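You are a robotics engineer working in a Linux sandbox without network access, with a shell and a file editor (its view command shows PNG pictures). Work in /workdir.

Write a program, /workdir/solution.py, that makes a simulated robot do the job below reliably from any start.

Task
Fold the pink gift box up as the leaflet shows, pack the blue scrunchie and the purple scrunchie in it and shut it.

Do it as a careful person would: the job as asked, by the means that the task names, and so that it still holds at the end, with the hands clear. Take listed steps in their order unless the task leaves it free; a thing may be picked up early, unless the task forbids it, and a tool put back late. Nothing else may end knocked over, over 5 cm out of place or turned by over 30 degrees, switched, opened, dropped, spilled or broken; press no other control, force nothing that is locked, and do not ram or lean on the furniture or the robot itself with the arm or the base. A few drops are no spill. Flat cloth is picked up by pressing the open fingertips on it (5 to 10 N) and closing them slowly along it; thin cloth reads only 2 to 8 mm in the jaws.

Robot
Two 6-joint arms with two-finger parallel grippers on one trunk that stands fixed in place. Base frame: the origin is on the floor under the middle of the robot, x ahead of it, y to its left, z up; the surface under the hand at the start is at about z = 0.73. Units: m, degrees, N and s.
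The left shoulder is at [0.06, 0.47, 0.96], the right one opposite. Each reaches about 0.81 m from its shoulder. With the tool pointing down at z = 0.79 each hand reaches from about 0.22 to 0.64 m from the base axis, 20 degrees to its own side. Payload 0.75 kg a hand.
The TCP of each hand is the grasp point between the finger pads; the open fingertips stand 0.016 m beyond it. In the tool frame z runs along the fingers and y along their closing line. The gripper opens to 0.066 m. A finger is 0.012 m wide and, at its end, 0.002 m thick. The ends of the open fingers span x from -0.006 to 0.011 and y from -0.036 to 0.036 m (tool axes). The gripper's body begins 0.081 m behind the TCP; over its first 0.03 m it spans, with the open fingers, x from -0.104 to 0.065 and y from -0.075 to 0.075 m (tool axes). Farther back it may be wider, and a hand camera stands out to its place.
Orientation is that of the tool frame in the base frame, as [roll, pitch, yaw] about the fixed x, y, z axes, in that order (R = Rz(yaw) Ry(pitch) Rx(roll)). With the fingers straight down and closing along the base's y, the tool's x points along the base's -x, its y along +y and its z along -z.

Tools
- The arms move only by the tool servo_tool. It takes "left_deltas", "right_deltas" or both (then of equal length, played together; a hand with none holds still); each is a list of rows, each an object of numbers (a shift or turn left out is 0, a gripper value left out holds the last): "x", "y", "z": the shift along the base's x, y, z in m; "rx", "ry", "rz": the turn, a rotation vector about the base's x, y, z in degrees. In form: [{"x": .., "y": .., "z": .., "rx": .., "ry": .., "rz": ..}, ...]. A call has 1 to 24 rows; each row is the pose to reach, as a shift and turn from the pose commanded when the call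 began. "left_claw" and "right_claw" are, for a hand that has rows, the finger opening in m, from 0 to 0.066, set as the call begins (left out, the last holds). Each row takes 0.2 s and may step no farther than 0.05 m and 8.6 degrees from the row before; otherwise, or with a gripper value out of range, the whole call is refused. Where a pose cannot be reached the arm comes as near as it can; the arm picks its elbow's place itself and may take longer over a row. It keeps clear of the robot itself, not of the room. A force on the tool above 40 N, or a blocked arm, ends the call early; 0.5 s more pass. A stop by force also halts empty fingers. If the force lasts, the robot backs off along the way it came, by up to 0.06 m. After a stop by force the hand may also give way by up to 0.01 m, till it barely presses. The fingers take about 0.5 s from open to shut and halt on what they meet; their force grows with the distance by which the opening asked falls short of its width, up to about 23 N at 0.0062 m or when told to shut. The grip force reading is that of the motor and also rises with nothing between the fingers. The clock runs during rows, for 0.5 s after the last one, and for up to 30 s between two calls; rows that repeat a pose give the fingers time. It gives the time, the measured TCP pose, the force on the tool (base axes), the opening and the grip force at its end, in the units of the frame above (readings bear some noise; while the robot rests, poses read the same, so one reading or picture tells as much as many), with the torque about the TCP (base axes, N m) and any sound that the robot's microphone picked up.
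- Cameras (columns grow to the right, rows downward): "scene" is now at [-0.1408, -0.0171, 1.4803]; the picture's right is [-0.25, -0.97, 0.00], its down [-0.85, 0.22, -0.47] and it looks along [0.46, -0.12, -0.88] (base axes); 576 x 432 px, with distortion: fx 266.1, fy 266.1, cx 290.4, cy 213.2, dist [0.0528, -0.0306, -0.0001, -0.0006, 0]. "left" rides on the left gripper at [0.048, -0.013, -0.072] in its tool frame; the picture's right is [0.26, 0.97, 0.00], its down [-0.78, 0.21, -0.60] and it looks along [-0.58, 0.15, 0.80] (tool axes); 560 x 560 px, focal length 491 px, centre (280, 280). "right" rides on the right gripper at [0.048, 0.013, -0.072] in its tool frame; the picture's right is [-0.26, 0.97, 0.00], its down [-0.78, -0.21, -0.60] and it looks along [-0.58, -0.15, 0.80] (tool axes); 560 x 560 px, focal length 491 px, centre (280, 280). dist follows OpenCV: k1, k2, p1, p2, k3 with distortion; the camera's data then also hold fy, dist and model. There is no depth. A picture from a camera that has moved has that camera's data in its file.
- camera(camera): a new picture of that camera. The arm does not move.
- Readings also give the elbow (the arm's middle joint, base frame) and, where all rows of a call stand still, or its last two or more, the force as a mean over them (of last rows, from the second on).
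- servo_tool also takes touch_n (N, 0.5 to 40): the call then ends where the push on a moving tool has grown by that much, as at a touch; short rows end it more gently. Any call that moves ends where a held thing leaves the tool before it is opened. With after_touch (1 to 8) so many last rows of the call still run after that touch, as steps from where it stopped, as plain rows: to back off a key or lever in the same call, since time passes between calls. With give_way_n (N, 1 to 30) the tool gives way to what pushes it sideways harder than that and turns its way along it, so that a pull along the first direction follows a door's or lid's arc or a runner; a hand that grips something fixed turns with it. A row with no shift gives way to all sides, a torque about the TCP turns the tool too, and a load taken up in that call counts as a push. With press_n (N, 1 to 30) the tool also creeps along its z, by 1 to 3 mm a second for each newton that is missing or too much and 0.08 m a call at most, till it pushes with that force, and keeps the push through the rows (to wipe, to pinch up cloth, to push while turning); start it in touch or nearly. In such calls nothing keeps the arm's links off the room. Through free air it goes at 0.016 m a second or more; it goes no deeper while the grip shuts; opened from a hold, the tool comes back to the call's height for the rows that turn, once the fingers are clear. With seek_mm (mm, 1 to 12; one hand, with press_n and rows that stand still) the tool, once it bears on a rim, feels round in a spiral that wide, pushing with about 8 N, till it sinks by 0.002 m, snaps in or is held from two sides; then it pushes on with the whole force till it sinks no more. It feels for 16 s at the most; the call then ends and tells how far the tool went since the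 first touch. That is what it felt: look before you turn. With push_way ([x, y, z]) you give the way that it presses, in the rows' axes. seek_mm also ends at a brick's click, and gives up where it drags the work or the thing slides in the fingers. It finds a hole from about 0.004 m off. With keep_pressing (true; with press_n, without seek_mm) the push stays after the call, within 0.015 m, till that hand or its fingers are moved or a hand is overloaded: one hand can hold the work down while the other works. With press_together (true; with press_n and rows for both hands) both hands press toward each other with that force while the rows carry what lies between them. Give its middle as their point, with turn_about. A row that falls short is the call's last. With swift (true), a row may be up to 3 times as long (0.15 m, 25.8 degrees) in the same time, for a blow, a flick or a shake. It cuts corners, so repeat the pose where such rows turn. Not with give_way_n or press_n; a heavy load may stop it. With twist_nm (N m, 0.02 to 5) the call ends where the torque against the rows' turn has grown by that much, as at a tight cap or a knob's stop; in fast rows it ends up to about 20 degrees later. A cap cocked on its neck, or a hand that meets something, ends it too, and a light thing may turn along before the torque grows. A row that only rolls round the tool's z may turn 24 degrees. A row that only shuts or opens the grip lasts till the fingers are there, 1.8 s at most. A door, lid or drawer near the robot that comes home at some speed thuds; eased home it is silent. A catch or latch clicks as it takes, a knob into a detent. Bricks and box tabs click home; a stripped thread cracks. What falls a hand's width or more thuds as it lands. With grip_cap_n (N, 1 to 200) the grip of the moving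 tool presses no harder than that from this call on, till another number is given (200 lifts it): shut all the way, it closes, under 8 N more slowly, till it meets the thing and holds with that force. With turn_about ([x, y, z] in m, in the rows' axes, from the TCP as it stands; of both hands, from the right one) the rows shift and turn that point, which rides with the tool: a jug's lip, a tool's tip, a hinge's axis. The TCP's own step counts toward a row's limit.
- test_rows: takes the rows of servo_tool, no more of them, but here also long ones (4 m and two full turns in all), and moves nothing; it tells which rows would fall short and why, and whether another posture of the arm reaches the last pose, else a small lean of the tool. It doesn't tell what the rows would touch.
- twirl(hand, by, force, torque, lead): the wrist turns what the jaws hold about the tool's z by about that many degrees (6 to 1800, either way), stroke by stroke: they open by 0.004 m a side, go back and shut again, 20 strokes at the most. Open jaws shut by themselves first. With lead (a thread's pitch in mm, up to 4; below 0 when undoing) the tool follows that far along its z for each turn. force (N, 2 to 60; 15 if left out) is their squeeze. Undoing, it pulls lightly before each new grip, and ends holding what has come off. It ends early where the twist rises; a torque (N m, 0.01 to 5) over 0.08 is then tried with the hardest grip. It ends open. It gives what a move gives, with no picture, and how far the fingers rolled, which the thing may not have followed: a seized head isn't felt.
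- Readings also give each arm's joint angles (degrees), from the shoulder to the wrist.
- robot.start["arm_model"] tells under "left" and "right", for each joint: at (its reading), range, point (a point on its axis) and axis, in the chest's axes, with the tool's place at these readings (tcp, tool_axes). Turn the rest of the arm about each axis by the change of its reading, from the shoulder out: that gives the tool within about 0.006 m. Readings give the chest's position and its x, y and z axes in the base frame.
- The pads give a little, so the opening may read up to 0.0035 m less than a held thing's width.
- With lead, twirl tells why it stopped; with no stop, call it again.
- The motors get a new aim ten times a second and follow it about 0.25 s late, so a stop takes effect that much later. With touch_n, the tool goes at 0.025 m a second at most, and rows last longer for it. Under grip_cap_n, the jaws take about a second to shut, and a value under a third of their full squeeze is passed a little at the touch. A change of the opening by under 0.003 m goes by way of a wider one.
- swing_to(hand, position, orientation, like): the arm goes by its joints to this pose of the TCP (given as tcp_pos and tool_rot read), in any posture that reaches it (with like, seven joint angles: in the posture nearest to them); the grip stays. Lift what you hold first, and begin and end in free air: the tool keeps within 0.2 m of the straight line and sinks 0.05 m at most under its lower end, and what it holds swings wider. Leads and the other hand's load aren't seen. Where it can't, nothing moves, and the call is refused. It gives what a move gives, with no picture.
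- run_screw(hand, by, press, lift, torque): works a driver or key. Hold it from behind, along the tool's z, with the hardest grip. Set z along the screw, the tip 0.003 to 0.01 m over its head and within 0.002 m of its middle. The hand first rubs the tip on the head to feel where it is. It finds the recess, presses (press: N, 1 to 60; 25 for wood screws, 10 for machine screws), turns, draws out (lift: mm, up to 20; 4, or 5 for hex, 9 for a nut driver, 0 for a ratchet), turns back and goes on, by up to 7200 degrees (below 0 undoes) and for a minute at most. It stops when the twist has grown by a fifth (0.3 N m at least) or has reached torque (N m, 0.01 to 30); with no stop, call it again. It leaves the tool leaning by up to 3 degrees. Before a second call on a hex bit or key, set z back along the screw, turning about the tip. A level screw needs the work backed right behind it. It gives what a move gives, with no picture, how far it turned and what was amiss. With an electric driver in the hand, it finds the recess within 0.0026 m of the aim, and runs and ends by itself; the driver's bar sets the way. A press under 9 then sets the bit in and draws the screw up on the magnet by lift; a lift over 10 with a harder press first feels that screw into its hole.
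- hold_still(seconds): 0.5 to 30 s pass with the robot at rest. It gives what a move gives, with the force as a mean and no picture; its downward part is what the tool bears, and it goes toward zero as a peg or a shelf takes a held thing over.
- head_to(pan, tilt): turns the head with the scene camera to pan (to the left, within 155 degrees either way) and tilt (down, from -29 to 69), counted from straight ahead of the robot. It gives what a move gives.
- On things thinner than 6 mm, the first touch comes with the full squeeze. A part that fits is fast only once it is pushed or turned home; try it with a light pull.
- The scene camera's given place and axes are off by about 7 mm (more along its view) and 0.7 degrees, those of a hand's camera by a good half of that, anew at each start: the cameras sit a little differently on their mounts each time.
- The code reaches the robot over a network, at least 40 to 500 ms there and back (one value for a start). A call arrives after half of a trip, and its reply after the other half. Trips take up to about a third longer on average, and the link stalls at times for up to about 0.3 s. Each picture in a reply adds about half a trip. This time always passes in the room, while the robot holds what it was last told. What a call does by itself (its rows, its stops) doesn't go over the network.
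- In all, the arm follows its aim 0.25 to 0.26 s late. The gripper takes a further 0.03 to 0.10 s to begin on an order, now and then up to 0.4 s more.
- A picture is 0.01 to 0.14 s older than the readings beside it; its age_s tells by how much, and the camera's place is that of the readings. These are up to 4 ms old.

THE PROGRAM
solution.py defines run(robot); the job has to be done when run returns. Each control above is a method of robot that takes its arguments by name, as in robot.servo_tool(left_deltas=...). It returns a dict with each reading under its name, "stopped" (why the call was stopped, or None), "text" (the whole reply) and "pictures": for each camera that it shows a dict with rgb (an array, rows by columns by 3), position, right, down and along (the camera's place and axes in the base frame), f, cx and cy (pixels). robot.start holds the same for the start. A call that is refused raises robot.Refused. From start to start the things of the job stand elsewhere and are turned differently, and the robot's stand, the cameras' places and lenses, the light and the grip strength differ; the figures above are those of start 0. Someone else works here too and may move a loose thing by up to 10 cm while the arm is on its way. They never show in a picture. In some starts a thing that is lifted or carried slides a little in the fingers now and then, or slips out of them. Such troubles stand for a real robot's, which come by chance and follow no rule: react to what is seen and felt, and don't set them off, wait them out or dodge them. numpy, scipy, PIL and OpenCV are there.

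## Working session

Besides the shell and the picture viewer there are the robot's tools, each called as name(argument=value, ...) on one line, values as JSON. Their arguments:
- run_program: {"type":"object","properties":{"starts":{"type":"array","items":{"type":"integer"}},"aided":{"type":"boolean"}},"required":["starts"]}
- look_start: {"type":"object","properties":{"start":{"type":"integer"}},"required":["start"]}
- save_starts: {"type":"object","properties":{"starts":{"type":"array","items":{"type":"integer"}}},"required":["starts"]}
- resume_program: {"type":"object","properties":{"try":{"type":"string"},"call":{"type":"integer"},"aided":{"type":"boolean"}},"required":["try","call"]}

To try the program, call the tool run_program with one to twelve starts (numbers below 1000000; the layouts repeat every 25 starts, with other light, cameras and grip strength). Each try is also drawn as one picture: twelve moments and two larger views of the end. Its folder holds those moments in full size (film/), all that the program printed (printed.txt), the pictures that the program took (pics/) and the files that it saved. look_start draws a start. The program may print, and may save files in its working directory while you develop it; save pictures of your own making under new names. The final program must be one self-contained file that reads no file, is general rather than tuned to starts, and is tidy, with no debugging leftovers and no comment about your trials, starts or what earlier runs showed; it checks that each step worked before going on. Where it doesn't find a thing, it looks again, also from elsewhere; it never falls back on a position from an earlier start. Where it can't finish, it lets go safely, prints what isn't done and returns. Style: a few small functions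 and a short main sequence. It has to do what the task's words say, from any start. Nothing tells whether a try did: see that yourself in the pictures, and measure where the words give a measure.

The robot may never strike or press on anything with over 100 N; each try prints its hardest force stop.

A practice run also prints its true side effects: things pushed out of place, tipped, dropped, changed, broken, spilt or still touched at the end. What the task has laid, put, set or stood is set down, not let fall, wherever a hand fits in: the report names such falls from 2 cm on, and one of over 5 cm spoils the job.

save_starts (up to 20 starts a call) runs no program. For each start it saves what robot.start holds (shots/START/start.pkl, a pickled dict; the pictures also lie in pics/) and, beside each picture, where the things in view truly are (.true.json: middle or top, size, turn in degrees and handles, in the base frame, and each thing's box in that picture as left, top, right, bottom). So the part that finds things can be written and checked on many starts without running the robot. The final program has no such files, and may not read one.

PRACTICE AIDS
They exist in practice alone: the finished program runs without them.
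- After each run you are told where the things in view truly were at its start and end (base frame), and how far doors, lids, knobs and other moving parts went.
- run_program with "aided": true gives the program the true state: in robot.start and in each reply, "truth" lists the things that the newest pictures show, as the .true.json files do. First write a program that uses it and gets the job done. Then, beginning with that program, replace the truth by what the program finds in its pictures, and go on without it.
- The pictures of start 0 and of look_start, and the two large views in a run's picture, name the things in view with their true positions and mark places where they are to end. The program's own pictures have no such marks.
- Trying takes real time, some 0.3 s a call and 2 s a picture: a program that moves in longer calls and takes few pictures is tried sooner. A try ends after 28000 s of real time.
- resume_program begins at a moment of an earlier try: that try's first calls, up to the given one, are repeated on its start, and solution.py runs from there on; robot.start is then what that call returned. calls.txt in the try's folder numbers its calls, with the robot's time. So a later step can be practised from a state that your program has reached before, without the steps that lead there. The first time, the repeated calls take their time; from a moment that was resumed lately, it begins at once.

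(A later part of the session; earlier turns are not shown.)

```bash
cd /workdir && cat src/a_base.py src/b_eyes.py
```

```text
"""Fold the gift box, pack both scrunchies in it and shut it.

Lengths are in mm, angles in degrees, and heights count from the table. Most poses are given in the box's frame:
x across the blank (away from the robot), y towards the lid, z up. If the lid lies to the robot's right, the whole
world is mirrored, so that "left" is always the hand at the lid and "right" the hand at the front wall.
"""
import re
from collections import namedtuple
from contextlib import suppress
from copy import copy
from itertools import cycle, islice

import cv2
import numpy as np
from numpy.linalg import inv, norm
from scipy.ndimage import binary_opening, map_coordinates
from scipy.spatial import KDTree
from scipy.spatial.transform import Rotation


class Unfinished(Exception):
    """A step could not be done."""


class Blocked(Exception):
    """A hand ran into something or cannot get to a pose."""


# ---------------------------------------------------------------- geometry

EX, EY, EZ = np.eye(3)
TABLE = np.array([0, 0, 730.0])


def sin(a):
    return np.sin(np.radians(a))


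def cos(a):
    return np.cos(np.radians(a))


def atan(y, x):
    return np.degrees(np.arctan2(y, x))


def ray(a):
    return np.array([cos(a), sin(a)])


def rotm(v):
    return cv2.Rodrigues(np.radians(np.asarray(v, float)))[0]


def rotvec(R):
    return Rotation.from_matrix(R).as_rotvec(degrees=True)


def frame(p=(0, 0, 0), R=np.eye(3)):
    T = np.eye(4)
    T[:3, :3], T[:3, 3] = R, p
    return T


def shift(x=0, y=0, z=0):
    return frame((x, y, z))


def flat(x, y, yaw):
    return frame((x, y, 0), rotm(EZ * yaw))


def apply(T, points):
    return np.asarray(points, float) @ T[:3, :3].T + T[:3, 3]


def between(A, B):
    """Shift and turn that lead from pose A to pose B."""
    return np.r_[B[:3, 3] - A[:3, 3], rotvec(B[:3, :3] @ A[:3, :3].T)]


def steps(A, B, length, turn):
    """Number of steps from A to B, none longer than given."""
    d = between(A, B)
    return int(max(1, np.ceil(norm(d[:3]) / length), np.ceil(norm(d[3:]) / turn)))


def jacobian(f, x, columns, deltas):
    f0, J = f(x), []
    for i, d in zip(columns, deltas):
        moved = x.copy()
        moved[i] += d
        J.append((f(moved) - f0) / d)
    return np.array(J).T


# ---------------------------------------------------------------- arm model

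SHOULDER = {'left': np.array([60, 470, 230.0]), 'right': np.array([60, -470, 230.0])}
OTHER = {'left': 'right', 'right': 'left'}
SIGNS = {'left': np.array([-1, 1, 1, -1, 1, -1]), 'right': np.ones(6)}
LINKS = [((0, 0, 0), EZ), ((0, 0, 0), EY), ((60, 0, 300), EY), ((0, 0, 300), EZ), ((0, 0, 0), EY), ((0, 0, 0), EZ)]
WRIST, TIP = 199.7, 19.0  # wrist to TCP, TCP to fingertips
STIFFNESS = np.radians([180, 250, 400, 65, 105, 12])  # N m a degree


def chain(name, q):
    """Frames of the six joints."""
    frames = [frame(SHOULDER[name])]
    for (offset, axis), angle in zip(LINKS, q):
        frames.append(frames[-1] @ frame(offset, rotm(axis * angle)))
    return np.array(frames[1:])


def tcp(name, q):
    return chain(name, q)[-1] @ shift(z=WRIST)


def joints_for(name, T):
    w = apply(T, (0, 0, -WRIST)) - SHOULDER[name]
    d, upper, fore, bend = norm(w), np.hypot(60, 300), 300, atan(60, 300)
    if d > upper + fore - 5:
        raise Blocked(name)
    at_shoulder = np.degrees(np.arccos((upper ** 2 + d * d - fore ** 2) / (2 * upper * d)))
    at_elbow = np.degrees(np.arccos((upper ** 2 + fore ** 2 - d * d) / (2 * upper * fore)))
    q = [atan(w[1], w[0]), atan(norm(w[:2]), w[2]) - at_shoulder - bend, 180 - at_elbow + bend]
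    M = (rotm(EZ * q[0]) @ rotm(EY * (q[1] + q[2]))).T @ T[:3, :3]
    return np.array(q + [atan(M[1, 2], M[0, 2]), atan(norm(M[:2, 2]), M[2, 2]), atan(M[2, 1], -M[2, 0])])


def torques(frames, point, force):
    return np.array([np.cross(point - T[:3, 3], force) @ T[:3, :3] @ axis for T, (_, axis) in zip(frames, LINKS)]) / 1e3


def gravity(frames):
    shoulder, elbow, wrist = frames[1:4, :3, 3]
    masses = ((0.8, shoulder + 0.65 * (elbow - shoulder), 2), (0.75, (elbow + wrist) / 2, 3),
              (0.9, apply(frames[-1], (0, 0, 0.4 * WRIST)), 5))
    return sum(torques(frames, centre, -9.81 * mass * EZ) * (np.arange(6) < n) for mass, centre, n in masses)


# ---------------------------------------------------------------- the blank

CARD, WALL = 3.0, 50.5  # thickness of the card, height of the folded walls' upper creases
Panel = namedtuple('Panel', 'parent crease out outline')


def both_halves(*half):
    return [*half, *[(-x, y) for x, y in half[::-1]]]


def blank_panels():
    panels = {
        'base': Panel(None, (0, 0), (0, 1), both_halves((86.5, -64.1), (86.5, 64.1))),
        'front': Panel('base', (0, -64.1), (0, -1), both_halves((89, -64.1), (89, -112.9))),
        'top': Panel('front', (0, -112.9), (0, -1), both_halves((85, -112.9), (85, -119.9))),
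        'inner': Panel('top', (0, -119.9), (0, -1), both_halves((83, -119.9), (80.5, -166.7))),
        'back': Panel('base', (0, 64.1), (0, 1), both_halves((87, 64.1), (87, 113.1))),
        'lid': Panel('back', (0, 113.1), (0, 1), both_halves((82, 113.1), (82, 231.1))),
        'flap': Panel('lid', (0, 231.1), (0, 1), both_halves((76, 231.1), (65.7, 270.4)))}
    far = {
        'side': Panel('base', (86.5, 0), (1, 0), [(86.5, -60.7), (135.5, -60.7), (135.5, 60.7), (86.5, 60.7)]),
        'front ear': Panel('side', (0, -60.7), (0, -1),
                           [(90, -60.7), (133.3, -60.7), (133, -101), (123.5, -120), (90, -120)]),
        'back ear': Panel('side', (0, 60.7), (0, 1), [(90, 60.7), (133.3, 60.7), (133, 97.5), (123.5, 116), (90, 116)]),
        'wing': Panel('lid', (82, 0), (1, 0), [(82, 223.5), (122.6, 207.7), (122.4, 163), (113.2, 144.9),
                                               (102.6, 130.3), (92.6, 121.8), (82, 118.8)]),
        'tab': Panel('inner', (0, -166.7), (0, -1), [(32, -166.7), (65, -166.7), (65, -169.6), (32, -169.6)])}
    for side, flip in (('near ', np.array([-1, 1])), ('far ', np.array([1, 1]))):
        for name, p in far.items():
            parent = side + p.parent if p.parent in far else p.parent
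            panels[side + name] = Panel(parent, p.crease * flip, p.out * flip, p.outline * flip)
    return panels


def outline_points():
    """Points on both faces' outlines, the edges' directions there and the panels that they belong to."""
    rows = []
    for k, panel in enumerate(PANELS.values()):
        corners = np.array(panel.outline, float)
        for a, b in zip(corners, np.roll(corners, 1, axis=0)):
            length = norm(b - a)
            for t in np.linspace(0, 1, int(length / 4) + 1, endpoint=False):
                rows += [(*(a + (b - a) * t), z, 1, *((b - a) / length), 0, 0, k, t > 0) for z in (0, CARD)]
    rows = np.array(rows)
    return rows[:, :4], rows[:, 4:8], rows[:, 8].astype(int), rows[:, 9] > 0


PANELS = blank_panels()
POINTS, TANGENTS, OWNER, OFF_CORNER = outline_points()
FOLD = {name: i for i, name in enumerate(PANELS)}


def panel_frames(box, folds):
    frames = {None: box}
    for (name, p), angle in zip(PANELS.items(), folds):
        R, crease = rotm((p.out[1] * angle, -p.out[0] * angle, 0)), np.array([*p.crease, CARD / 2])
        frames[name] = frames[p.parent] @ frame(crease - R @ crease, R)
    return np.array([frames[name] for name in PANELS])


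def placed(frames, chosen=slice(None), points=POINTS):
    return np.einsum('nij,nj->ni', frames[OWNER[chosen]], points[chosen])[:, :3]


def facing(frames, eye):
    """Which outline points belong to the faces turned towards the eye."""
    upper = np.einsum('ni,ni->n', eye - frames[:, :3, 3], frames[:, :3, 2]) > CARD / 2
    return upper[OWNER] == (POINTS[:, 2] > 0)


# ---------------------------------------------------------------- pictures

def table_tint(tints, usual):
    """The table's tint among those of the bright pixels: near the camera's usual one, else the least red."""
    if usual is None:
        pale = tints[norm(tints, axis=1) < 0.5]
        usual = np.median(pale[pale[:, 0] < np.percentile(pale[:, 0], 10) + 0.12], axis=0)
    grey = (np.abs(tints - usual) < 0.14).all(1)
    return np.median(tints[grey], axis=0) if grey.mean() > 0.08 else usual


class Shot:
    """A picture with its camera's data and its pixels sorted by colour."""

    def __init__(self, name, picture, mirror, q, white):
        self.name, self.q = name, q
        self.f, self.centre = picture['f'], np.array([picture['cx'], picture['cy']])
        self.dist = picture.get('dist', np.zeros(5))
        axes = np.array([picture[k] for k in ('right', 'down', 'along')]).T
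        self.pose = frame(mirror @ (np.array(picture['position']) * 1e3 - TABLE), mirror @ axes)
        self.blur = 2 if name == 'scene' else 4
        rgb = cv2.GaussianBlur(picture['rgb'].astype(np.float32), (0, 0), self.blur / 4) + 6
        self.light = rgb.mean(-1) / np.percentile(rgb.mean(-1), 95)
        red, blue = np.log(rgb[..., 0] / rgb[..., 1]), np.log(rgb[..., 2] / rgb[..., 1])
        self.white = table_tint(np.dstack([red, blue])[self.light > 0.65], white)
        red, blue = red - self.white[0], blue - self.white[1]
        self.red = red
        self.pink = (red > np.interp(self.light, [0.17, 0.2, 0.4], [1, 0.3, 0.16])) & (red < 0.75)
        self.pink &= (blue > 0.15 * red - 0.06) & (blue < 0.7 * red + 0.04)
        self.table = (np.abs(red) < 0.12) & (np.abs(blue) < 0.13) & (self.light > (0.52 if name == 'scene' else 0.38))
        self.colour = {'blue': (red < -0.3) & (blue > 0.12) & (self.light > 0.12),
                       'purple': (red > 0.13) & (blue > 0.3) & (blue > red) & (self.light > 0.12)}

    def project(self, camera, points):
        """Pixels and depths of points."""
        P = (points - camera[:3, 3]) @ camera[:3, :3]
        xy = P[..., :2] / np.maximum(P[..., 2:], 5)
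        r2 = np.minimum((xy ** 2).sum(-1, keepdims=True), 2.5)
        return xy * (1 + self.dist[0] * r2 + self.dist[1] * r2 * r2) * self.f + self.centre, P[..., 2]

    def drop(self, camera, pixels, height):
        """Where the rays of these pixels reach that height."""
        seen = xy = (pixels - self.centre) / self.f
        for _ in range(4):
            r2 = (xy ** 2).sum(-1, keepdims=True)
            xy = seen / (1 + self.dist[0] * r2 + self.dist[1] * r2 * r2)
        rays = np.c_[xy, np.ones(len(xy))] @ camera[:3, :3].T
        return camera[:2, 3] + rays[:, :2] * (camera[2, 3] - height) / np.maximum(-rays[:, 2:], 1e-3)

    def fingertip(self, near):
        """The upper inner corner of the dark finger near that pixel."""
        u, v = np.maximum(near.astype(int) - 70, 0)
        patch = self.light[v:v + 140, u:u + 140]
        dark = (patch < np.percentile(patch, [10, 65]).mean()).astype(np.uint8)
        _, labels, stats, _ = cv2.connectedComponentsWithStats(cv2.morphologyEx(dark, cv2.MORPH_OPEN, np.ones((3, 3))))
        rows, columns = np.nonzero(labels == np.r_[0, stats[1:, cv2.CC_STAT_AREA]].argmax())
        k = np.argmin(rows + 0.7 * np.sign(near[0] - self.centre[0]) * columns)
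        return np.array([u + columns[k], v + rows[k]])

    def edges(self, pixels, normals, reach):
        """Offsets along the normals to the next step from card to table (nan where there is none)."""
        k, half = self.blur, self.blur // 4 + 1
        s = np.arange(-reach, reach + 1)
        line = pixels[:, None] + normals[:, None] * np.arange(-reach - k, reach + k + 1)[:, None]
        red, pink, table = sample(self.red, line, 1), sample(self.pink, line), sample(self.table, line)
        fall = red[:, k - half:-k - half] - red[:, k + half:red.shape[1] - k + half]
        score = np.maximum(fall, 0) * pink[:, :-2 * k] * table[:, 2 * k:]
        best = s[(score * (1 - 0.5 * np.abs(s) / reach)).argmax(1)]
        weight = score ** 2 * (np.abs(s - best[:, None]) <= 2)
        return np.where(score.max(1) > 0.05, weight @ s / (weight.sum(1) + 1e-9), np.nan)


def sample(image, pixels, order=0):
    return map_coordinates(image, [pixels[..., 1], pixels[..., 0]], order=order)


def painted(shape, pixels, seen):
    """The area that the panels cover."""
    mask = np.zeros(shape, np.uint8)
    for k in range(len(PANELS)):
        corners = pixels[(OWNER == k) & seen]
        if len(corners) > 2:
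            cv2.fillConvexPoly(mask, cv2.convexHull((corners * 8).round().astype(np.int32)), 1, shift=3)
    return mask > 0


# ---------------------------------------------------------------- tracking

JOINTS = {'left': np.r_[0:6], 'right': np.r_[6:12]}  # lasting errors of the joints' readings
PLAY = {'left': np.r_[12:18], 'right': np.r_[18:24]}  # their part that changes with the posture
MOUNT = {'left': np.r_[24:30], 'right': np.r_[30:36], 'scene': np.r_[36:42]}
BOX, FOLDS = np.r_[42:45], np.r_[45:45 + len(PANELS)]
SPREAD = np.r_[[2] * 12, [0.15] * 12, ([3] * 3 + [0.4] * 3) * 2, 7, 7, 10, [0.7] * 3, 10, 10, 2, [0.1] * len(PANELS)]
RIGID = [FOLD[name] for name in ('base', 'near tab', 'far tab')]


class Eyes:
    """One Gaussian estimate of the box's place, its folds, and the errors of the arms and cameras."""

    def __init__(self):
        self.x, self.P = np.zeros(len(SPREAD)), np.diag(SPREAD ** 2)
        self.touched = False

    def box(self):
        return flat(*self.x[BOX])

    def fold(self, name):
        return self.x[FOLDS[FOLD[name]]]

    def panels(self, x=None):
        x = self.x if x is None else x
        return panel_frames(flat(*x[BOX]), x[FOLDS])

    def assume(self, index, value, spread):
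        self.x[index] = value
        self.P[index, :] = self.P[:, index] = 0
        self.P[index, index] = np.square(spread)

    def expect(self, name, angle, spread=4):
        self.assume(FOLDS[FOLD[name]], angle, spread)

    def doubt(self, names, spread):
        for name in names:
            self.expect(name, self.fold(name), spread)

    def stir(self):
        """The box has been touched, so it and its folds may have moved a little."""
        folds = np.where(np.abs(self.x[FOLDS]) > 5, 2, 0.3)
        folds[RIGID] = folds[self.P[FOLDS, FOLDS] > 10] = 0
        self.P[BOX, BOX] += np.square([3, 3, 1.5])
        self.P[FOLDS, FOLDS] += folds ** 2
        self.touched = False

    def errors(self, name, x=None):
        x = self.x if x is None else x
        return x[JOINTS[name]] + x[PLAY[name]]

    def camera(self, shot, x=None):
        x = self.x if x is None else x
        mount = x[MOUNT[shot.name]]
        T = shot.pose @ frame(mount[:3], rotm(mount[3:]))
        if shot.name == 'scene':
            return T
        return tcp(shot.name, shot.q + self.errors(shot.name, x)) @ inv(tcp(shot.name, shot.q)) @ T

    def contour(self, shot, x):
        """The outline points that border on free table, with their pixels, outward normals and pixels a mm."""
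        frames, camera = self.panels(x), self.camera(shot, x)
        points = placed(frames)
        pixels, depth = shot.project(camera, points)
        shown = facing(frames, camera[:3, 3])
        mask = painted(shot.pink.shape, pixels, shown & (depth > 15))
        along = shot.project(camera, points + placed(frames, points=TANGENTS))[0] - pixels
        normals = along[:, ::-1] * [1, -1] / (norm(along, axis=1, keepdims=True) + 1e-9)
        normals[sample(mask, pixels + normals * 3)] *= -1
        zoom = shot.f / np.maximum(depth, 15)
        free = [~sample(mask, pixels + normals * d) for d in (1.6, 2 + zoom[:, None], 2 + 4 * zoom[:, None])]
        inside = ((pixels > 6) & (pixels < np.array(mask.shape[::-1]) - 6)).all(1) & (depth > 30)
        inside &= sample(mask, pixels - normals * (2 + 2.5 * zoom[:, None])) & (norm(along, axis=1) > 0.25 * zoom)
        chosen = np.flatnonzero(np.all(free, 0) & inside & shown & OFF_CORNER)
        return chosen, pixels[chosen], normals[chosen], zoom[chosen]

    def solve(self, x, H, misses, noise, scale):
        """A robust Kalman step from x, where the measurements miss by that much."""
        prior, step = inv(self.P), np.zeros(len(x))
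        for _ in range(6):
            weight = 1 / (1 + ((misses - H @ step) / scale) ** 2) / noise ** 2
            information = prior + H.T @ (weight[:, None] * H)
            step = np.linalg.solve(information, prior @ (self.x - x) + H.T @ (weight * misses))
        return x + step, inv(information)

    def slopes(self, shot, x, f):
        columns = np.r_[MOUNT[shot.name], JOINTS.get(shot.name, []), BOX, FOLDS].astype(int)
        H = np.zeros((len(f(x)), len(x)))
        H[:, columns] = jacobian(f, x, columns, [0.01] * len(columns))
        if shot.name != 'scene':
            H[:, PLAY[shot.name]] = H[:, JOINTS[shot.name]]
        return H

    def align(self, shot, x, reach):
        """Draws the model's outline onto the picture's edges, searching ever closer."""
        P = self.P
        for reach in [int(reach * 0.6 ** k) + shot.blur for k in range(7)]:
            chosen, pixels, normals, zoom = self.contour(shot, x)
            misses = shot.edges(pixels, normals, reach)
            ok = np.isfinite(misses)
            if ok.sum() < 8:
                break
            H = self.slopes(shot, x, lambda y: (
                shot.project(self.camera(shot, y), placed(self.panels(y), chosen[ok]))[0] * normals[ok]).sum(1))
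            x, P = self.solve(x, H, misses[ok], 1.2 * zoom[ok] + 1.5, max(reach / 5, shot.blur / 2))
        return x, P

    def agreement(self, shot, x):
        """Numbers of outline points that the picture bears out and that it contradicts."""
        _, pixels, normals, zoom = self.contour(shot, x)
        reach = normals * (1.5 + 2.5 * zoom[:, None])
        good = sample(shot.pink, pixels - reach) & (sample(shot.table, pixels + reach) | sample(shot.table, pixels + 2 * reach))
        bad = sample(shot.table, pixels - reach) | sample(shot.pink, pixels + reach)
        return (good & ~bad).sum(), bad.sum()

    def mismatch(self, shot, x):
        frames, camera = self.panels(x), self.camera(shot, x)
        pixels, depth = shot.project(camera, placed(frames))
        mask = painted(shot.pink.shape, pixels, facing(frames, camera[:3, 3]) & (depth > 15))
        return np.where(mask, shot.table, shot.pink).sum()

    def scan(self, shot, x, name):
        """x with that fold at the angle that fits best; among equals, the one nearest to the expected."""
        index, trials = FOLDS[FOLD[name]], []
        middle = placed(self.panels(x), OWNER == FOLD[name]).mean(0)
        zoom = shot.f / norm(self.camera(shot, x)[:3, 3] - middle)
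        for angle in np.arange(-40 if 'ear' in name.split() else 0, 121, 4):
            y = x.copy()
            y[index] = angle
            trials.append((self.mismatch(shot, y) / zoom ** 2 + 1.5 * abs(angle - self.x[index]), y))
        return min(trials, key=lambda t: t[0])[1]

    def fit(self, shot, doubted):
        reach = 5 if shot.name == 'scene' else 50
        x, P = self.align(shot, self.x, reach)
        for name in doubted:
            y = self.scan(shot, x, name)
            if np.abs(y - x).max() > 8:
                y, Q = self.align(shot, np.where(y == x, self.x, y), reach)
                if self.mismatch(shot, y) < self.mismatch(shot, x):
                    x, P = y, Q
        return x, (P + P.T) / 2

    def see(self, shot, doubted=()):
        """Takes a picture into the estimate, unless the model cannot be made to fit it."""
        if self.touched:
            self.stir()
        if shot.name != 'scene':
            self.assume(PLAY[shot.name], 0, SPREAD[PLAY[shot.name]])
        self.doubt([name for name in doubted if abs(self.fold(name)) > 5], 12)
        for _ in range(2):
            x, P = self.fit(shot, doubted)
            good, bad = self.agreement(shot, x)
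            step = (x - self.x)[:FOLDS[0]]
            surprise = step @ np.linalg.solve(self.P[:FOLDS[0], :FOLDS[0]], step)
            self.last = int(good), int(bad), int(surprise)  #D
            if good >= 15 and bad < 0.4 * good and surprise < 50:
                self.x, self.P = x, P
                self.doubt([name for name in doubted if abs(self.fold(name)) > 5], 3)
                return True
            self.P[BOX, BOX] += np.square([15, 15, 5])
        return False

    def see_fingers(self, shots):
        """Learns from the wide open fingertips' inner corners how the camera sits on its hand."""
        shot = shots[-1]

        def shown(x):
            hand = tcp(shot.name, shot.q + self.errors(shot.name, x))
            return shot.project(self.camera(shot, x), apply(hand, [(7.5, 34, TIP), (7.5, -34, TIP)]))[0].ravel()

        guess = shown(self.x)
        found = np.array([np.r_[s.fingertip(guess[:2]), s.fingertip(guess[2:])] for s in shots])
        middle = np.median(found, axis=0)
        self.last = middle - guess, found - middle  #D
        if not ((np.abs(found - middle) < 4).sum(0) > 1).all() or np.abs(middle - guess).max() > 68:
            return False
        self.x, self.P = self.solve(self.x, self.slopes(shot, self.x, shown), middle - guess, np.full(4, 2.0), 50)
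        return True

    def table_view(self, shot, image, cell=4):
        """An image as it falls on the table, and the places of its cells."""
        places = np.stack(np.meshgrid(np.arange(0, 900, cell), np.arange(-640, 640, cell), indexing='ij'), -1)
        pixels = shot.project(self.camera(shot), np.dstack([places, 0 * places[..., 0]]))[0]
        return sample(image.astype(np.float32), pixels, 1), places

    def search(self, shot, yaws, cell=4, half=90):
        """Searches the whole scene picture for the box as it is now folded."""
        view, places = self.table_view(shot, 1.0 * shot.pink - 0.7 * shot.table, cell)
        view, best = np.pad(view, half), (-np.inf, None)
        eye = self.camera(shot)[:3, 3] - [*self.x[BOX][:2], 0]
        for yaw in yaws:
            points = placed(panel_frames(flat(0, 0, yaw), self.x[FOLDS]))
            shadow = eye[:2] + (points[:, :2] - eye[:2]) * eye[2] / (eye[2] - points[:, 2:])
            mask = painted((2 * half + 1,) * 2, shadow[:, ::-1] / cell + half, points[:, 2] < 1e3).astype(np.float32)
            score = cv2.matchTemplate(view, 2 * mask - cv2.dilate(mask, np.ones((9, 9))), cv2.TM_CCORR)
            if score.max() > best[0]:
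                best = score.max(), (*places[np.unravel_index(score.argmax(), score.shape)], yaw)
        before = self.x.copy(), self.P.copy()
        self.assume(BOX, best[1], SPREAD[BOX])
        if self.see(shot):
            return True
        self.x, self.P = before
        return False

    def scrunchie(self, shot, colour):
        """The middle of a whole ring of that colour and the right size, or None."""
        mask = cv2.morphologyEx(shot.colour[colour].astype(np.uint8), cv2.MORPH_CLOSE, np.ones((3, 3)))
        found = []
        for outline in cv2.findContours(mask, cv2.RETR_EXTERNAL, cv2.CHAIN_APPROX_NONE)[0]:
            pixels = outline[:, 0].astype(float)
            if len(pixels) < 16 or pixels.min() < 1 or (pixels > np.array(mask.shape[::-1]) - 2).any():
                continue
            hull = cv2.convexHull(shot.drop(self.camera(shot), pixels, 9.5).astype(np.float32))
            middle, size, _ = cv2.fitEllipse(hull) if len(hull) > 5 else ((0, 0), (0, 0), 0)
            if 42 < min(size) and max(size) < 85 and 150 < middle[0] < 850 and abs(middle[1]) < 650:
                found.append((np.abs(np.subtract(size, 58)).sum(), middle))
        return np.array(min(found)[1]) if found else None
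```

```bash
cd /workdir && cat src/c_rig.py src/e_job.py
```

```text
# ---------------------------------------------------------------- the robot

OPEN, FULL_GRIP = 66, 200
REACH = 568  # from the shoulder to the wrist
BODY = [(0, 75, -95), (0, -75, -95), (65, 0, -85), (-104, 0, -100)]  # the gripper's corners, from the fingertips


def leaning(x, y, camera=180):
    """Fingers down, leaning towards +x and +y by these angles, with the camera on the side of that azimuth."""
    along = np.array([sin(x) / cos(x), sin(y) / cos(y), -1])
    along /= norm(along)
    across = np.array([sin(camera), -cos(camera), 0])
    across -= along * (across @ along)
    across /= norm(across)
    return np.c_[np.cross(across, along), across, along]


def pointing(x, y, z, R):
    """The pose that puts the middle of the fingertips there."""
    return frame((x, y, z), R) @ shift(x=-2.5)


def above(pose, height):
    return shift(z=max(0, height - pose[2, 3])) @ pose


class Hand:
    """An arm with soft joints, aimed so that sag, friction and a wanted push are allowed for."""

    def __init__(self, rig, name, reply):
        self.rig, self.eyes, self.name = rig, rig.eyes, name
        self.real = name if rig.mirror[1, 1] > 0 else OTHER[name]
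        self.load, self.trim, self.drift = np.zeros(3), np.zeros(6), np.zeros(6)
        self.claw, self.bias, self.unsure = OPEN, 0.0, True
        self.read(reply)
        self.goal = self.sent = self.command = self.q

    def read(self, reply):
        """Takes the joint angles, refined by the more finely read tool position."""
        M = self.rig.mirror
        q = np.delete(reply[self.real + '_joint angles'], 2) * SIGNS[self.name]
        R = Rotation.from_euler('xyz', reply[self.real + '_tool_rot'], degrees=True).as_matrix()
        seen = frame(M @ (np.array(reply[self.real + '_tcp_pos']) * 1e3 - TABLE), M @ R @ M)
        weight = np.repeat([0.4, 1], 3)

        def error(joints):
            return between(seen, tcp(self.name, joints)) * weight

        J = jacobian(error, q, range(6), [0.01] * 6)
        self.q = q - np.linalg.solve(J.T @ J + np.eye(6), J.T @ error(q))
        self.width = reply[self.real + '_width'] * 1e3
        self.force = M @ reply[self.real + '_contact_force']  #D

    def pose(self, q):
        """The fingertips' pose in the box's frame."""
        return inv(self.eyes.box()) @ shift(z=self.bias) @ tcp(self.name, q + self.eyes.errors(self.name)) @ shift(z=TIP)

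    def at(self):
        return self.pose(self.q)

    def aim(self):
        return self.pose(self.goal)

    def solve(self, pose):
        T = shift(z=-self.bias) @ self.eyes.box() @ pose @ shift(z=-TIP)
        return joints_for(self.name, T) - self.eyes.errors(self.name)

    def stretch(self, pose):
        return apply(self.eyes.box() @ pose, (0, 0, -WRIST - TIP)) - SHOULDER[self.name]

    def strain(self, pose):
        """By how much a pose is too far away, too near the robot's own stand or too straight in the wrist."""
        if norm(self.stretch(pose)) > REACH:
            return norm(self.stretch(pose)) - REACH
        body = apply(self.eyes.box() @ pose, BODY)
        return max(0, np.minimum(195 - body[:, 0], 125 - body[:, 2]).max(), 18 - self.solve(pose)[4])

    def within_reach(self, pose):
        out = self.stretch(pose)
        back = out * [1, 1, 0] * min(0, np.sqrt(REACH ** 2 - out[2] ** 2) / norm(out[:2]) - 1)
        return shift(*back @ self.eyes.box()[:3, :3]) @ pose

    def drive(self, q):
        """The joint command that brings the arm to q."""
        frames = chain(self.name, q)
        weight, push = gravity(frames), torques(frames, apply(frames[-1], (0, 0, WRIST + TIP)), self.load)
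        self.goal, q = q, q + self.trim + push / STIFFNESS
        self.drift, self.sent = np.clip(self.drift + (q - self.sent) / 0.1, -1, 1), q
        sag = [0, -0.2 - 0.155 * weight[1], -0.08 * weight[2], -2.4 * weight[3], -0.12, 0]
        friction = [0.15, 0.43 + 0.09 * abs(weight[1] - push[1]), 0.42, 0.05, 0.18, 0.15]
        return q + sag + friction * self.drift

    def swing(self, q):
        """Sends the arm to q outright, which also makes its command known."""
        self.trim, self.load, self.sent = np.zeros(6), np.zeros(3), self.q
        self.command = self.drive(q)
        T, M = tcp(self.name, self.command), self.rig.mirror
        try:
            self.rig.take(self.rig.robot.swing_to(
                hand=self.real, position=((M @ T[:3, 3] + TABLE) / 1e3).tolist(),
                orientation=Rotation.from_matrix(M @ T[:3, :3] @ M).as_euler('xyz', degrees=True).tolist(),
                like=np.insert(self.command * SIGNS[self.name], 2, 0).tolist()))
            self.unsure = bool(self.rig.reply['stopped'])
        except self.rig.robot.Refused:
            log('swing refused', self.name)  #D
            self.sent, self.unsure = self.q, True
            self.command = self.drive(self.q)

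    def line(self, poses, step=20):
        path, A = [], self.aim()
        for B in poses:
            d, n = between(A, B), steps(A, B, step, 4)
            path += [self.solve(frame(A[:3, 3] + d[:3] * k / n, rotm(d[3:] * k / n) @ A[:3, :3])) for k in range(1, n + 1)]
            A = B
        return path

    def go(self, *poses, load=None, claw=None, cap=None, fix=0, step=20):
        """Moves in straight lines. load: the push in N, downwards or a vector; fix: mm of lag to make up for."""
        self.trim = self.trim + 0.9 * (self.goal - self.q) if fix else np.zeros(6)
        self.trim *= min(1, fix / (1e-9 + norm(between(self.aim(), self.pose(self.goal + self.trim))[:3])))
        if load is not None:
            self.load = self.eyes.box()[:3, :3] @ (load if np.ndim(load) else -load * EZ)
        if claw is not None:
            self.claw = claw
        self.eyes.touched = True
        self.rig.play({self: self.line(poses, step)}, **({'grip_cap_n': cap} if cap else {}))

    def stay(self, rows=2, **options):
        self.go(*[self.aim()] * rows, **options)

    def rise(self, height=80):
        pose = self.aim()
        if pose[2, 3] < height - 15 or self.load.any():
            self.go(pose, above(pose, min(height, pose[2, 3] + 8)), above(pose, height), load=0)

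    def travel(self, pose, claw=None, height=80):
        """Goes to a pose by way of that height."""
        self.rise(height)
        a, b = self.goal, self.solve(above(pose, height))
        n = max(steps(self.aim(), self.pose(b), 28, 5.5), int(np.abs(b - a).max() / 6) + 1)
        self.trim, self.claw = np.zeros(6), self.claw if claw is None else claw
        floor = min(self.aim()[2, 3], height)
        path = [self.solve(above(self.pose(a + (b - a) * k / n), floor)) for k in range(1, n)]
        self.rig.play({self: path + [b, b]})
        if self.unsure or norm(between(self.pose(b), self.at())[:3]) > 6:
            log('resync', self.name, self.unsure, between(self.pose(b), self.at()))  #D
            self.swing(self.q)
            self.rig.play({self: [b, b]})
        if norm(between(self.pose(b), self.at())[:3]) > 15:
            raise Blocked(self.name)
        if pose[2, 3] < height:
            self.go(pose)

    def back_out(self):
        """Lets go of whatever the fingers hold and draws them out lengthwise."""
        with suppress(Blocked):
            if self.load.any() or self.aim()[2, 3] < 75:
                self.go(self.at(), self.at(), load=0, claw=min(OPEN, self.width + 12), cap=FULL_GRIP)
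                self.go(self.aim() @ shift(z=-45), step=10)
            self.park(height=120)

    def park(self, x=290, height=80):
        spot = frame((x, np.sign(SHOULDER[self.name][1]) * 400, 200), leaning(10, 0))
        self.travel(inv(self.eyes.box()) @ spot, height=height)

    def inspect(self, pose, *doubted, height=80):
        """Looks at the box from a pose, following it if it has been moved."""
        for x, z in ((0, 0), (10, 0), (-10, 25), (0, 25)):
            self.travel(self.within_reach(above(shift(x=x) @ pose, height + z)), OPEN, height)
            before, shot = self.eyes.box(), self.rig.shoot(self.name)
            aim = self.aim(); keep(self.rig, doubted)  #D
            seen = self.eyes.see(shot, doubted)
            seen = seen_log(self, seen, aim, doubted)  #D
            if not seen:
                self.rig.find_box()
            elif norm(between(before, self.eyes.box())[:3]) < 20:
                return shot
        raise Unfinished('the box could not be made out')


class Rig:
    """Both hands and the cameras."""

    def __init__(self, robot):
        self.robot, self.reply = robot, robot.start
        self.clicked, self.edge, self.ends = False, 250, {}
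        self.orient(1)

    def orient(self, way):
        """Starts afresh in the world as it is (1) or mirrored (-1)."""
        self.eyes, self.mirror = Eyes(), np.diag([1.0, way, 1.0])
        self.left, self.right = self.hands = [Hand(self, name, self.reply) for name in SHOULDER]
        self.white = {}
        for hand in self.hands:
            hand.swing(hand.q)

    def take(self, reply):
        self.reply, self.clicked = reply, self.clicked or 'click' in reply['text']
        for hand in self.hands:
            hand.read(reply)
        took(reply)  #D

    def shoot(self, name):
        hand = getattr(self, name, None)
        real = hand.real if hand else name
        reply = self.robot.camera(camera=real)
        took(reply)  #D
        DBG['shot'] = name, reply['pictures'][real], self.mirror, hand.q if hand else None, self.white.get(name)  #D
        shot = Shot(name, reply['pictures'][real], self.mirror, hand.q if hand else None, self.white.get(name))
        self.white.setdefault(name, shot.white)
        return shot

    def views(self):
        """Scene pictures: as things stand, then with the hands out of the way, then with the head turned."""
        yield self.shoot('scene')
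        for x, pan in ((290, None), (400, 15), (260, -15)):
            for hand in self.hands:
                hand.park(x, 150)
            if pan:
                self.take(self.robot.head_to(pan=pan, tilt=58))
            yield self.shoot('scene')

    def find_box(self, turn=40):
        for shot in self.views():
            keep(self, ())  #D
            found = self.eyes.search(shot, self.eyes.x[BOX][2] + np.arange(-turn, turn, 4))
            log('search', found, self.eyes.last, self.eyes.x[BOX])  #D
            if found:
                return shot
        raise Unfinished('the box was not found')

    def rows(self, paths):
        """Joint commands in steps that the robot takes, each with the index of the waypoint it leads to."""
        rows, old = [], [hand.command for hand in paths]
        for i in range(max(map(len, paths.values()))):
            new = [hand.drive(path[min(i, len(path) - 1)]) for hand, path in paths.items()]
            n = max(steps(tcp(hand.name, a), tcp(hand.name, b), 40, 7.5) for hand, a, b in zip(paths, old, new))
            rows += [(i, [a + (b - a) * k / n for a, b in zip(old, new)]) for k in range(1, n + 1)]
            old = new
        return rows

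    def send(self, hands, rows, options):
        m, arguments = self.mirror[1, 1], dict(options)
        for k, hand in enumerate(hands):
            start, hand.command = tcp(hand.name, hand.command), rows[-1][1][k]
            deltas = [between(start, tcp(hand.name, row[k])) * [1e-3, m * 1e-3, 1e-3, m, 1, m] for _, row in rows]
            arguments[hand.real + '_deltas'] = [dict(zip(('x', 'y', 'z', 'rx', 'ry', 'rz'), d.tolist())) for d in deltas]
            arguments[hand.real + '_claw'] = float(hand.claw) / 1e3
        self.take(self.robot.servo_tool(**arguments))

    def play(self, paths, tries=4, **options):
        """Runs joint paths. Card that slides out of the jaws or a row that falls short is no reason to give up."""
        rows = self.rows(paths)
        for k in range(0, len(rows), 24):
            self.send(paths, rows[k:k + 24], options)
            why = self.reply['stopped'] or ''
            if why or 'out of reach' in self.reply['text']:
                self.recover(paths)
                if not tries or why and 'left the tool' not in why:
                    raise Blocked(*[hand.name for hand in paths])
                row = re.search(r'row (\d+)', why)
                done = min(k + (int(row.group(1)) if row else 24), len(rows))
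                if why or done < len(rows):
                    rest = {hand: path[min(rows[done - 1][0], len(path) - 1):] for hand, path in paths.items()}
                    self.play(rest, tries - 1, **options)
                return

    def recover(self, moving):
        """A stop resets both arms' commands: sets them anew and lets a holding hand press again."""
        aims = [(hand, hand.goal, hand.load) for hand in sorted(self.hands, key=lambda h: h not in moving)]
        for _ in range(4):
            stopped = False
            for hand, goal, load in aims:
                self.reply = dict(self.reply, stopped=None)
                hand.swing(hand.q)
                hand.load = load * min(1, 20 / (norm(load) + 1e-9))
                if hand not in moving and not self.reply['stopped']:
                    self.send([hand], self.rows({hand: [goal] * 2}), {})
                stopped |= bool(self.reply['stopped'])
            if not stopped:
                return
        for hand in self.hands:
            hand.unsure = True

    def repeat(self, what, done, action, tries=4):
        """Acts till a check finds the step done. Blocked hands back out, and the check comes again."""
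        for n in range(tries + 1):
            try:
                if done():
                    return
                if n < tries:
                    action()
            except Blocked as blocked:
                log('BLOCKED', what, blocked)  #D
                for hand in sorted(self.hands, key=lambda h: h.name not in blocked.args):
                    hand.back_out()
        raise Unfinished(what)


# ---------------------------------------------------------------- the scrunchies

COLOURS = ('blue', 'purple')
HIGH = 180  # clears the raised lid
LOOK = shift(20, 0, -85)  # from a grasp to the pose that shows its place


def find_scrunchie(rig, colour):
    for shot in rig.views():
        place = rig.eyes.scrunchie(shot, colour)
        log('scene', colour, place, truth_of(rig, colour + ' scrunchie'))  #D
        if place is not None:
            return place
    raise Unfinished('the %s scrunchie was not found' % colour)


def around(hand, place, z, azimuth, lean):
    """The open jaws round a place on the table, leaning towards that azimuth."""
    R = rotm(EZ * azimuth) @ leaning(lean, 0)
    return inv(hand.eyes.box()) @ frame((*place, z + 5 * sin(lean)), R) @ shift(x=-2.5)


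def reaching(hand, place, z):
    """The plainest grasp that is in reach and keeps the gripper over the table and clear of the box."""
    box, card = hand.eyes.box(), KDTree(placed(hand.eyes.panels()))
    out = place - SHOULDER[hand.name][:2]

    def cost(turn, lean):
        grasp = around(hand, place, z, atan(out[1], out[0]) + turn, lean)
        body = np.vstack([apply(box @ grasp @ shift(z=-back), BODY) for back in (0, 40, 85)])
        overhang = np.abs(body[:, 1]).max() + 32 - hand.rig.ends[hand.name]
        strain = hand.strain(grasp) + hand.strain(grasp @ LOOK)
        return 5 * strain + max(0, overhang) + 2 * max(0, 55 - card.query(body)[0].min()) + abs(lean - 20) / 4 + abs(turn) / 10

    turn, lean = min(((turn, lean) for turn in range(-90, 91, 15) for lean in range(0, 51, 10)), key=lambda way: cost(*way))
    log('  reaching', hand.name, place, turn, lean, round(cost(turn, lean)))  #D
    return around(hand, place, z, atan(out[1], out[0]) + turn, lean)


def pick(rig, colour, place):
    """Tries to take a scrunchie between the fingers of the nearer hand; gives that hand if it has it."""
    hand = rig.left if place[1] > rig.eyes.x[BOX][1] else rig.right
    for _ in range(3):
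        grasp = reaching(hand, place, 3)
        hand.travel(grasp @ LOOK, OPEN, HIGH)
        hand.stay()
        seen = rig.eyes.scrunchie(rig.shoot(hand.name), colour)
        log(hand.name, colour, seen)  #D
        if seen is None or norm(seen - place) < 15:
            break
        place = seen
    if seen is not None:
        grasp = reaching(hand, seen, 3)
        hand.go(grasp @ shift(z=-35), grasp @ shift(z=-20))
        hand.go(grasp, grasp, step=8)
        hand.stay(6, claw=0, cap=14)
        hand.go(grasp @ shift(z=-40), step=10)
        note(' lifted', hand)  #D
        if hand.width > 8:
            return hand
    hand.park(height=HIGH)


def set_down(hand, pose):
    hand.travel(above(pose, 70), height=HIGH)
    if hand.width > 8:
        hand.go(pose, pose, step=12)
        hand.stay(3, claw=min(OPEN, max(hand.width + 8, 62)))
        note(' set down', hand)  #D
    hand.stay(1, cap=FULL_GRIP)
    hand.park(height=HIGH)


def in_the_way(rig, places):
    """Which places the blank would sweep over or the fingers would need."""
    outline = cv2.convexHull(POINTS[:, :2].astype(np.float32))
    benches = [bench(rig, needs) for needs in EDGE_WORK.values()]
    boxes = [(flat(*place), 55) for place in benches]
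    boxes += [(flat(*place), 36) for goal in benches for place in np.linspace(rig.eyes.x[BOX], goal, 5)[1:-1]]
    return np.array([any(cv2.pointPolygonTest(outline, apply(inv(box), (*p, 0))[:2].tolist(), True) > -margin
                         for box, margin in boxes) for p in places])


def free_spot(rig, place):
    """The nearest bare bit of table that is out of the way and well off the leaflet."""
    shot = rig.shoot('scene')
    table, places = rig.eyes.table_view(shot, shot.table)
    pink = rig.eyes.table_view(shot, shot.pink)[0] > 0.9
    table = (table > 0.5) | (norm(places - place, axis=2) < 45)
    leaflet = pink & (places[..., 0] > rig.eyes.x[BOX][0] + 225)
    room = [4 * cv2.distanceTransform(m.astype(np.uint8), cv2.DIST_L2, 5) for m in (table, ~leaflet)]
    name = 'left' if place[1] > 0 else 'right'
    spots = places[(room[0] > 50) & (room[1] > 125) & (places[..., 0] > 290) & (norm(places - SHOULDER[name][:2], axis=2) < 620)]
    cramped = rig.ends[name] - np.abs(spots[:, 1]) < 115
    spots = spots[np.argsort(norm(spots - place, axis=1) + 300 * cramped)][::3]
    spots = spots[~in_the_way(rig, spots) & ~in_the_way(rig, spots - [0, 10 * np.sign(place[1])])]
    return spots[0] if len(spots) else None


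def clear_away(rig, colour):
    """Moves a scrunchie aside if the folding needs its place."""
    move = {}

    def clear():
        place = find_scrunchie(rig, colour)
        move.update(place=place, spot=free_spot(rig, place) if in_the_way(rig, [place])[0] else None)
        log('clear', colour, move)  #D
        return move['spot'] is None

    def shift_aside():
        hand = pick(rig, colour, move['place'])
        if hand:
            set_down(hand, reaching(hand, move['spot'], 4))

    rig.repeat('moving the %s scrunchie aside' % colour, clear, shift_aside, 5)


def pack(rig):
    places = {}

    def inside(colour):
        return apply(inv(rig.eyes.box()), (*places[colour], 0))

    def loose():
        return [colour for colour in COLOURS if (np.abs(inside(colour)[:2]) > [75, 50]).any()]

    def packed():
        for hand in rig.hands:
            hand.park(height=HIGH)
        rig.find_box()
        places.update({colour: find_scrunchie(rig, colour) for colour in COLOURS})
        return not loose()

    def put_in():
        hand = pick(rig, loose()[0], places[loose()[0]])
        if hand:
            half, azimuth, lean = (-1, -90, 20) if hand is rig.left else (1, 0, 10)
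            for colour in set(COLOURS) - set(loose()):
                half = -np.sign(inside(colour)[0])
            place = apply(rig.eyes.box(), (35 * half, 3, 0))[:2]
            set_down(hand, around(hand, place, CARD + 5, rig.eyes.x[BOX][2] + azimuth, lean))

    rig.repeat('packing the scrunchies', packed, put_in, 9)


# ---------------------------------------------------------------- the job

def survey(rig):
    """Finds the blank and the table's edge; mirrors the world if the lid lies to the right."""
    for way in (-1, 1):
        for hand in rig.hands:
            hand.park()
        rig.eyes.x[BOX] = bench(rig, MIDDLE)
        shot = rig.find_box(180)
        if cos(rig.eyes.x[BOX][2]) > 0:
            break
        rig.orient(way)
    bare, places = rig.eyes.table_view(shot, shot.table | shot.pink)
    edges = [places[np.argmax(column > 0.5), 0, 0] for column in np.where(places[..., 0] > 200, bare, 0)[:, 100:230].T]
    rig.edge = np.clip(np.percentile(edges, 35), 200, 310)
    across = places[0, binary_opening(bare[int(rig.edge / 4) + 4:][:20].mean(0) > 0.5, iterations=4), 1]
    rig.ends = {'left': across.max(initial=280), 'right': -across.min(initial=-280)}
    log('edge', rig.edge, rig.ends)  #D
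    calibrate(rig.left, 1)
    calibrate(rig.right, -1)


def calibrate(hand, end):
    """Looks at the blank from several sides to learn the errors of an arm and its camera."""
    eyes, shots = hand.eyes, []
    views = ((-50, 130, 0, -10, 180), (-20, 170, 0, -20, 110), (-70, 60, 5, -35, 160), (0, 130, -15, -10, 200),
             (-60, 150, 0, -20, 130), (-40, 100, 0, -25, 170))
    for x, y, lean_x, lean_y, camera in views:
        R = rotm(-EZ * eyes.x[BOX][2]) @ leaning(lean_x, end * lean_y, end * camera)
        shots.append(hand.inspect(pointing(x, end * y + 40, 110, R), height=110))
        if len(shots) > 3 and eyes.see_fingers(shots):
            log('fingers', eyes.last[0], eyes.last[1].ravel(), eyes.x[JOINTS[hand.name]], eyes.x[MOUNT[hand.name]])  #D
            return hand.park()
    raise Unfinished('the fingertips could not be made out')


def clear_table(rig):
    for colour in COLOURS:
        clear_away(rig, colour)


def fold_sides(rig):
    """The first side is folded where the blank lies; it then serves as a handle."""
    s, end = min(((s, end) for s in SIDES for end in (-1, 1)), key=lambda way: side_strain(rig, *way))
    log('first', s, end, [round(side_strain(rig, s, e)) for s in SIDES for e in (-1, 1)])  #D
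    fold_side(rig, s, end)
    fold_side(rig, -s, -1, EDGE_WORK[-s])


def fold_ears(rig):
    for s in (1, -1):
        for end in (-1, 1):
            fold_ear(rig, s, end)


def fold_wings(rig):
    for s in (1, -1):
        fold_wing(rig, s)


STEPS = {'finding the blank': survey, 'clearing the table': clear_table, 'the sides': fold_sides, 'the ears': fold_ears,
         'the inner wall': fold_inner_wall, 'the front wall': fold_front, 'the wings': fold_wings, 'the flap': fold_flap,
         'the back wall': fold_back, 'the scrunchies': pack, 'the lid': shut_lid}


def run(robot):
    #R rig, todo = Rig(robot), list(STEPS)
    rig, todo = resumed(robot)  #D
    try:
        while todo:
            if mark(rig, len(STEPS) - len(todo), todo[0]): break  #D
            STEPS[todo[0]](rig)
            todo.pop(0)
    except (Unfinished, Blocked, robot.Refused) as trouble:
        print('Stopped (%s: %s). Not done: %s.' % (type(trouble).__name__, trouble, ', '.join(todo)))
        log('UNFINISHED', repr(trouble), todo[0])  #D
        for hand in rig.hands:
            hand.back_out()
    for hand in rig.hands:
        with suppress(Blocked):
            hand.park(height=170)
    rig.shoot('scene'); note('END')  #D
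```

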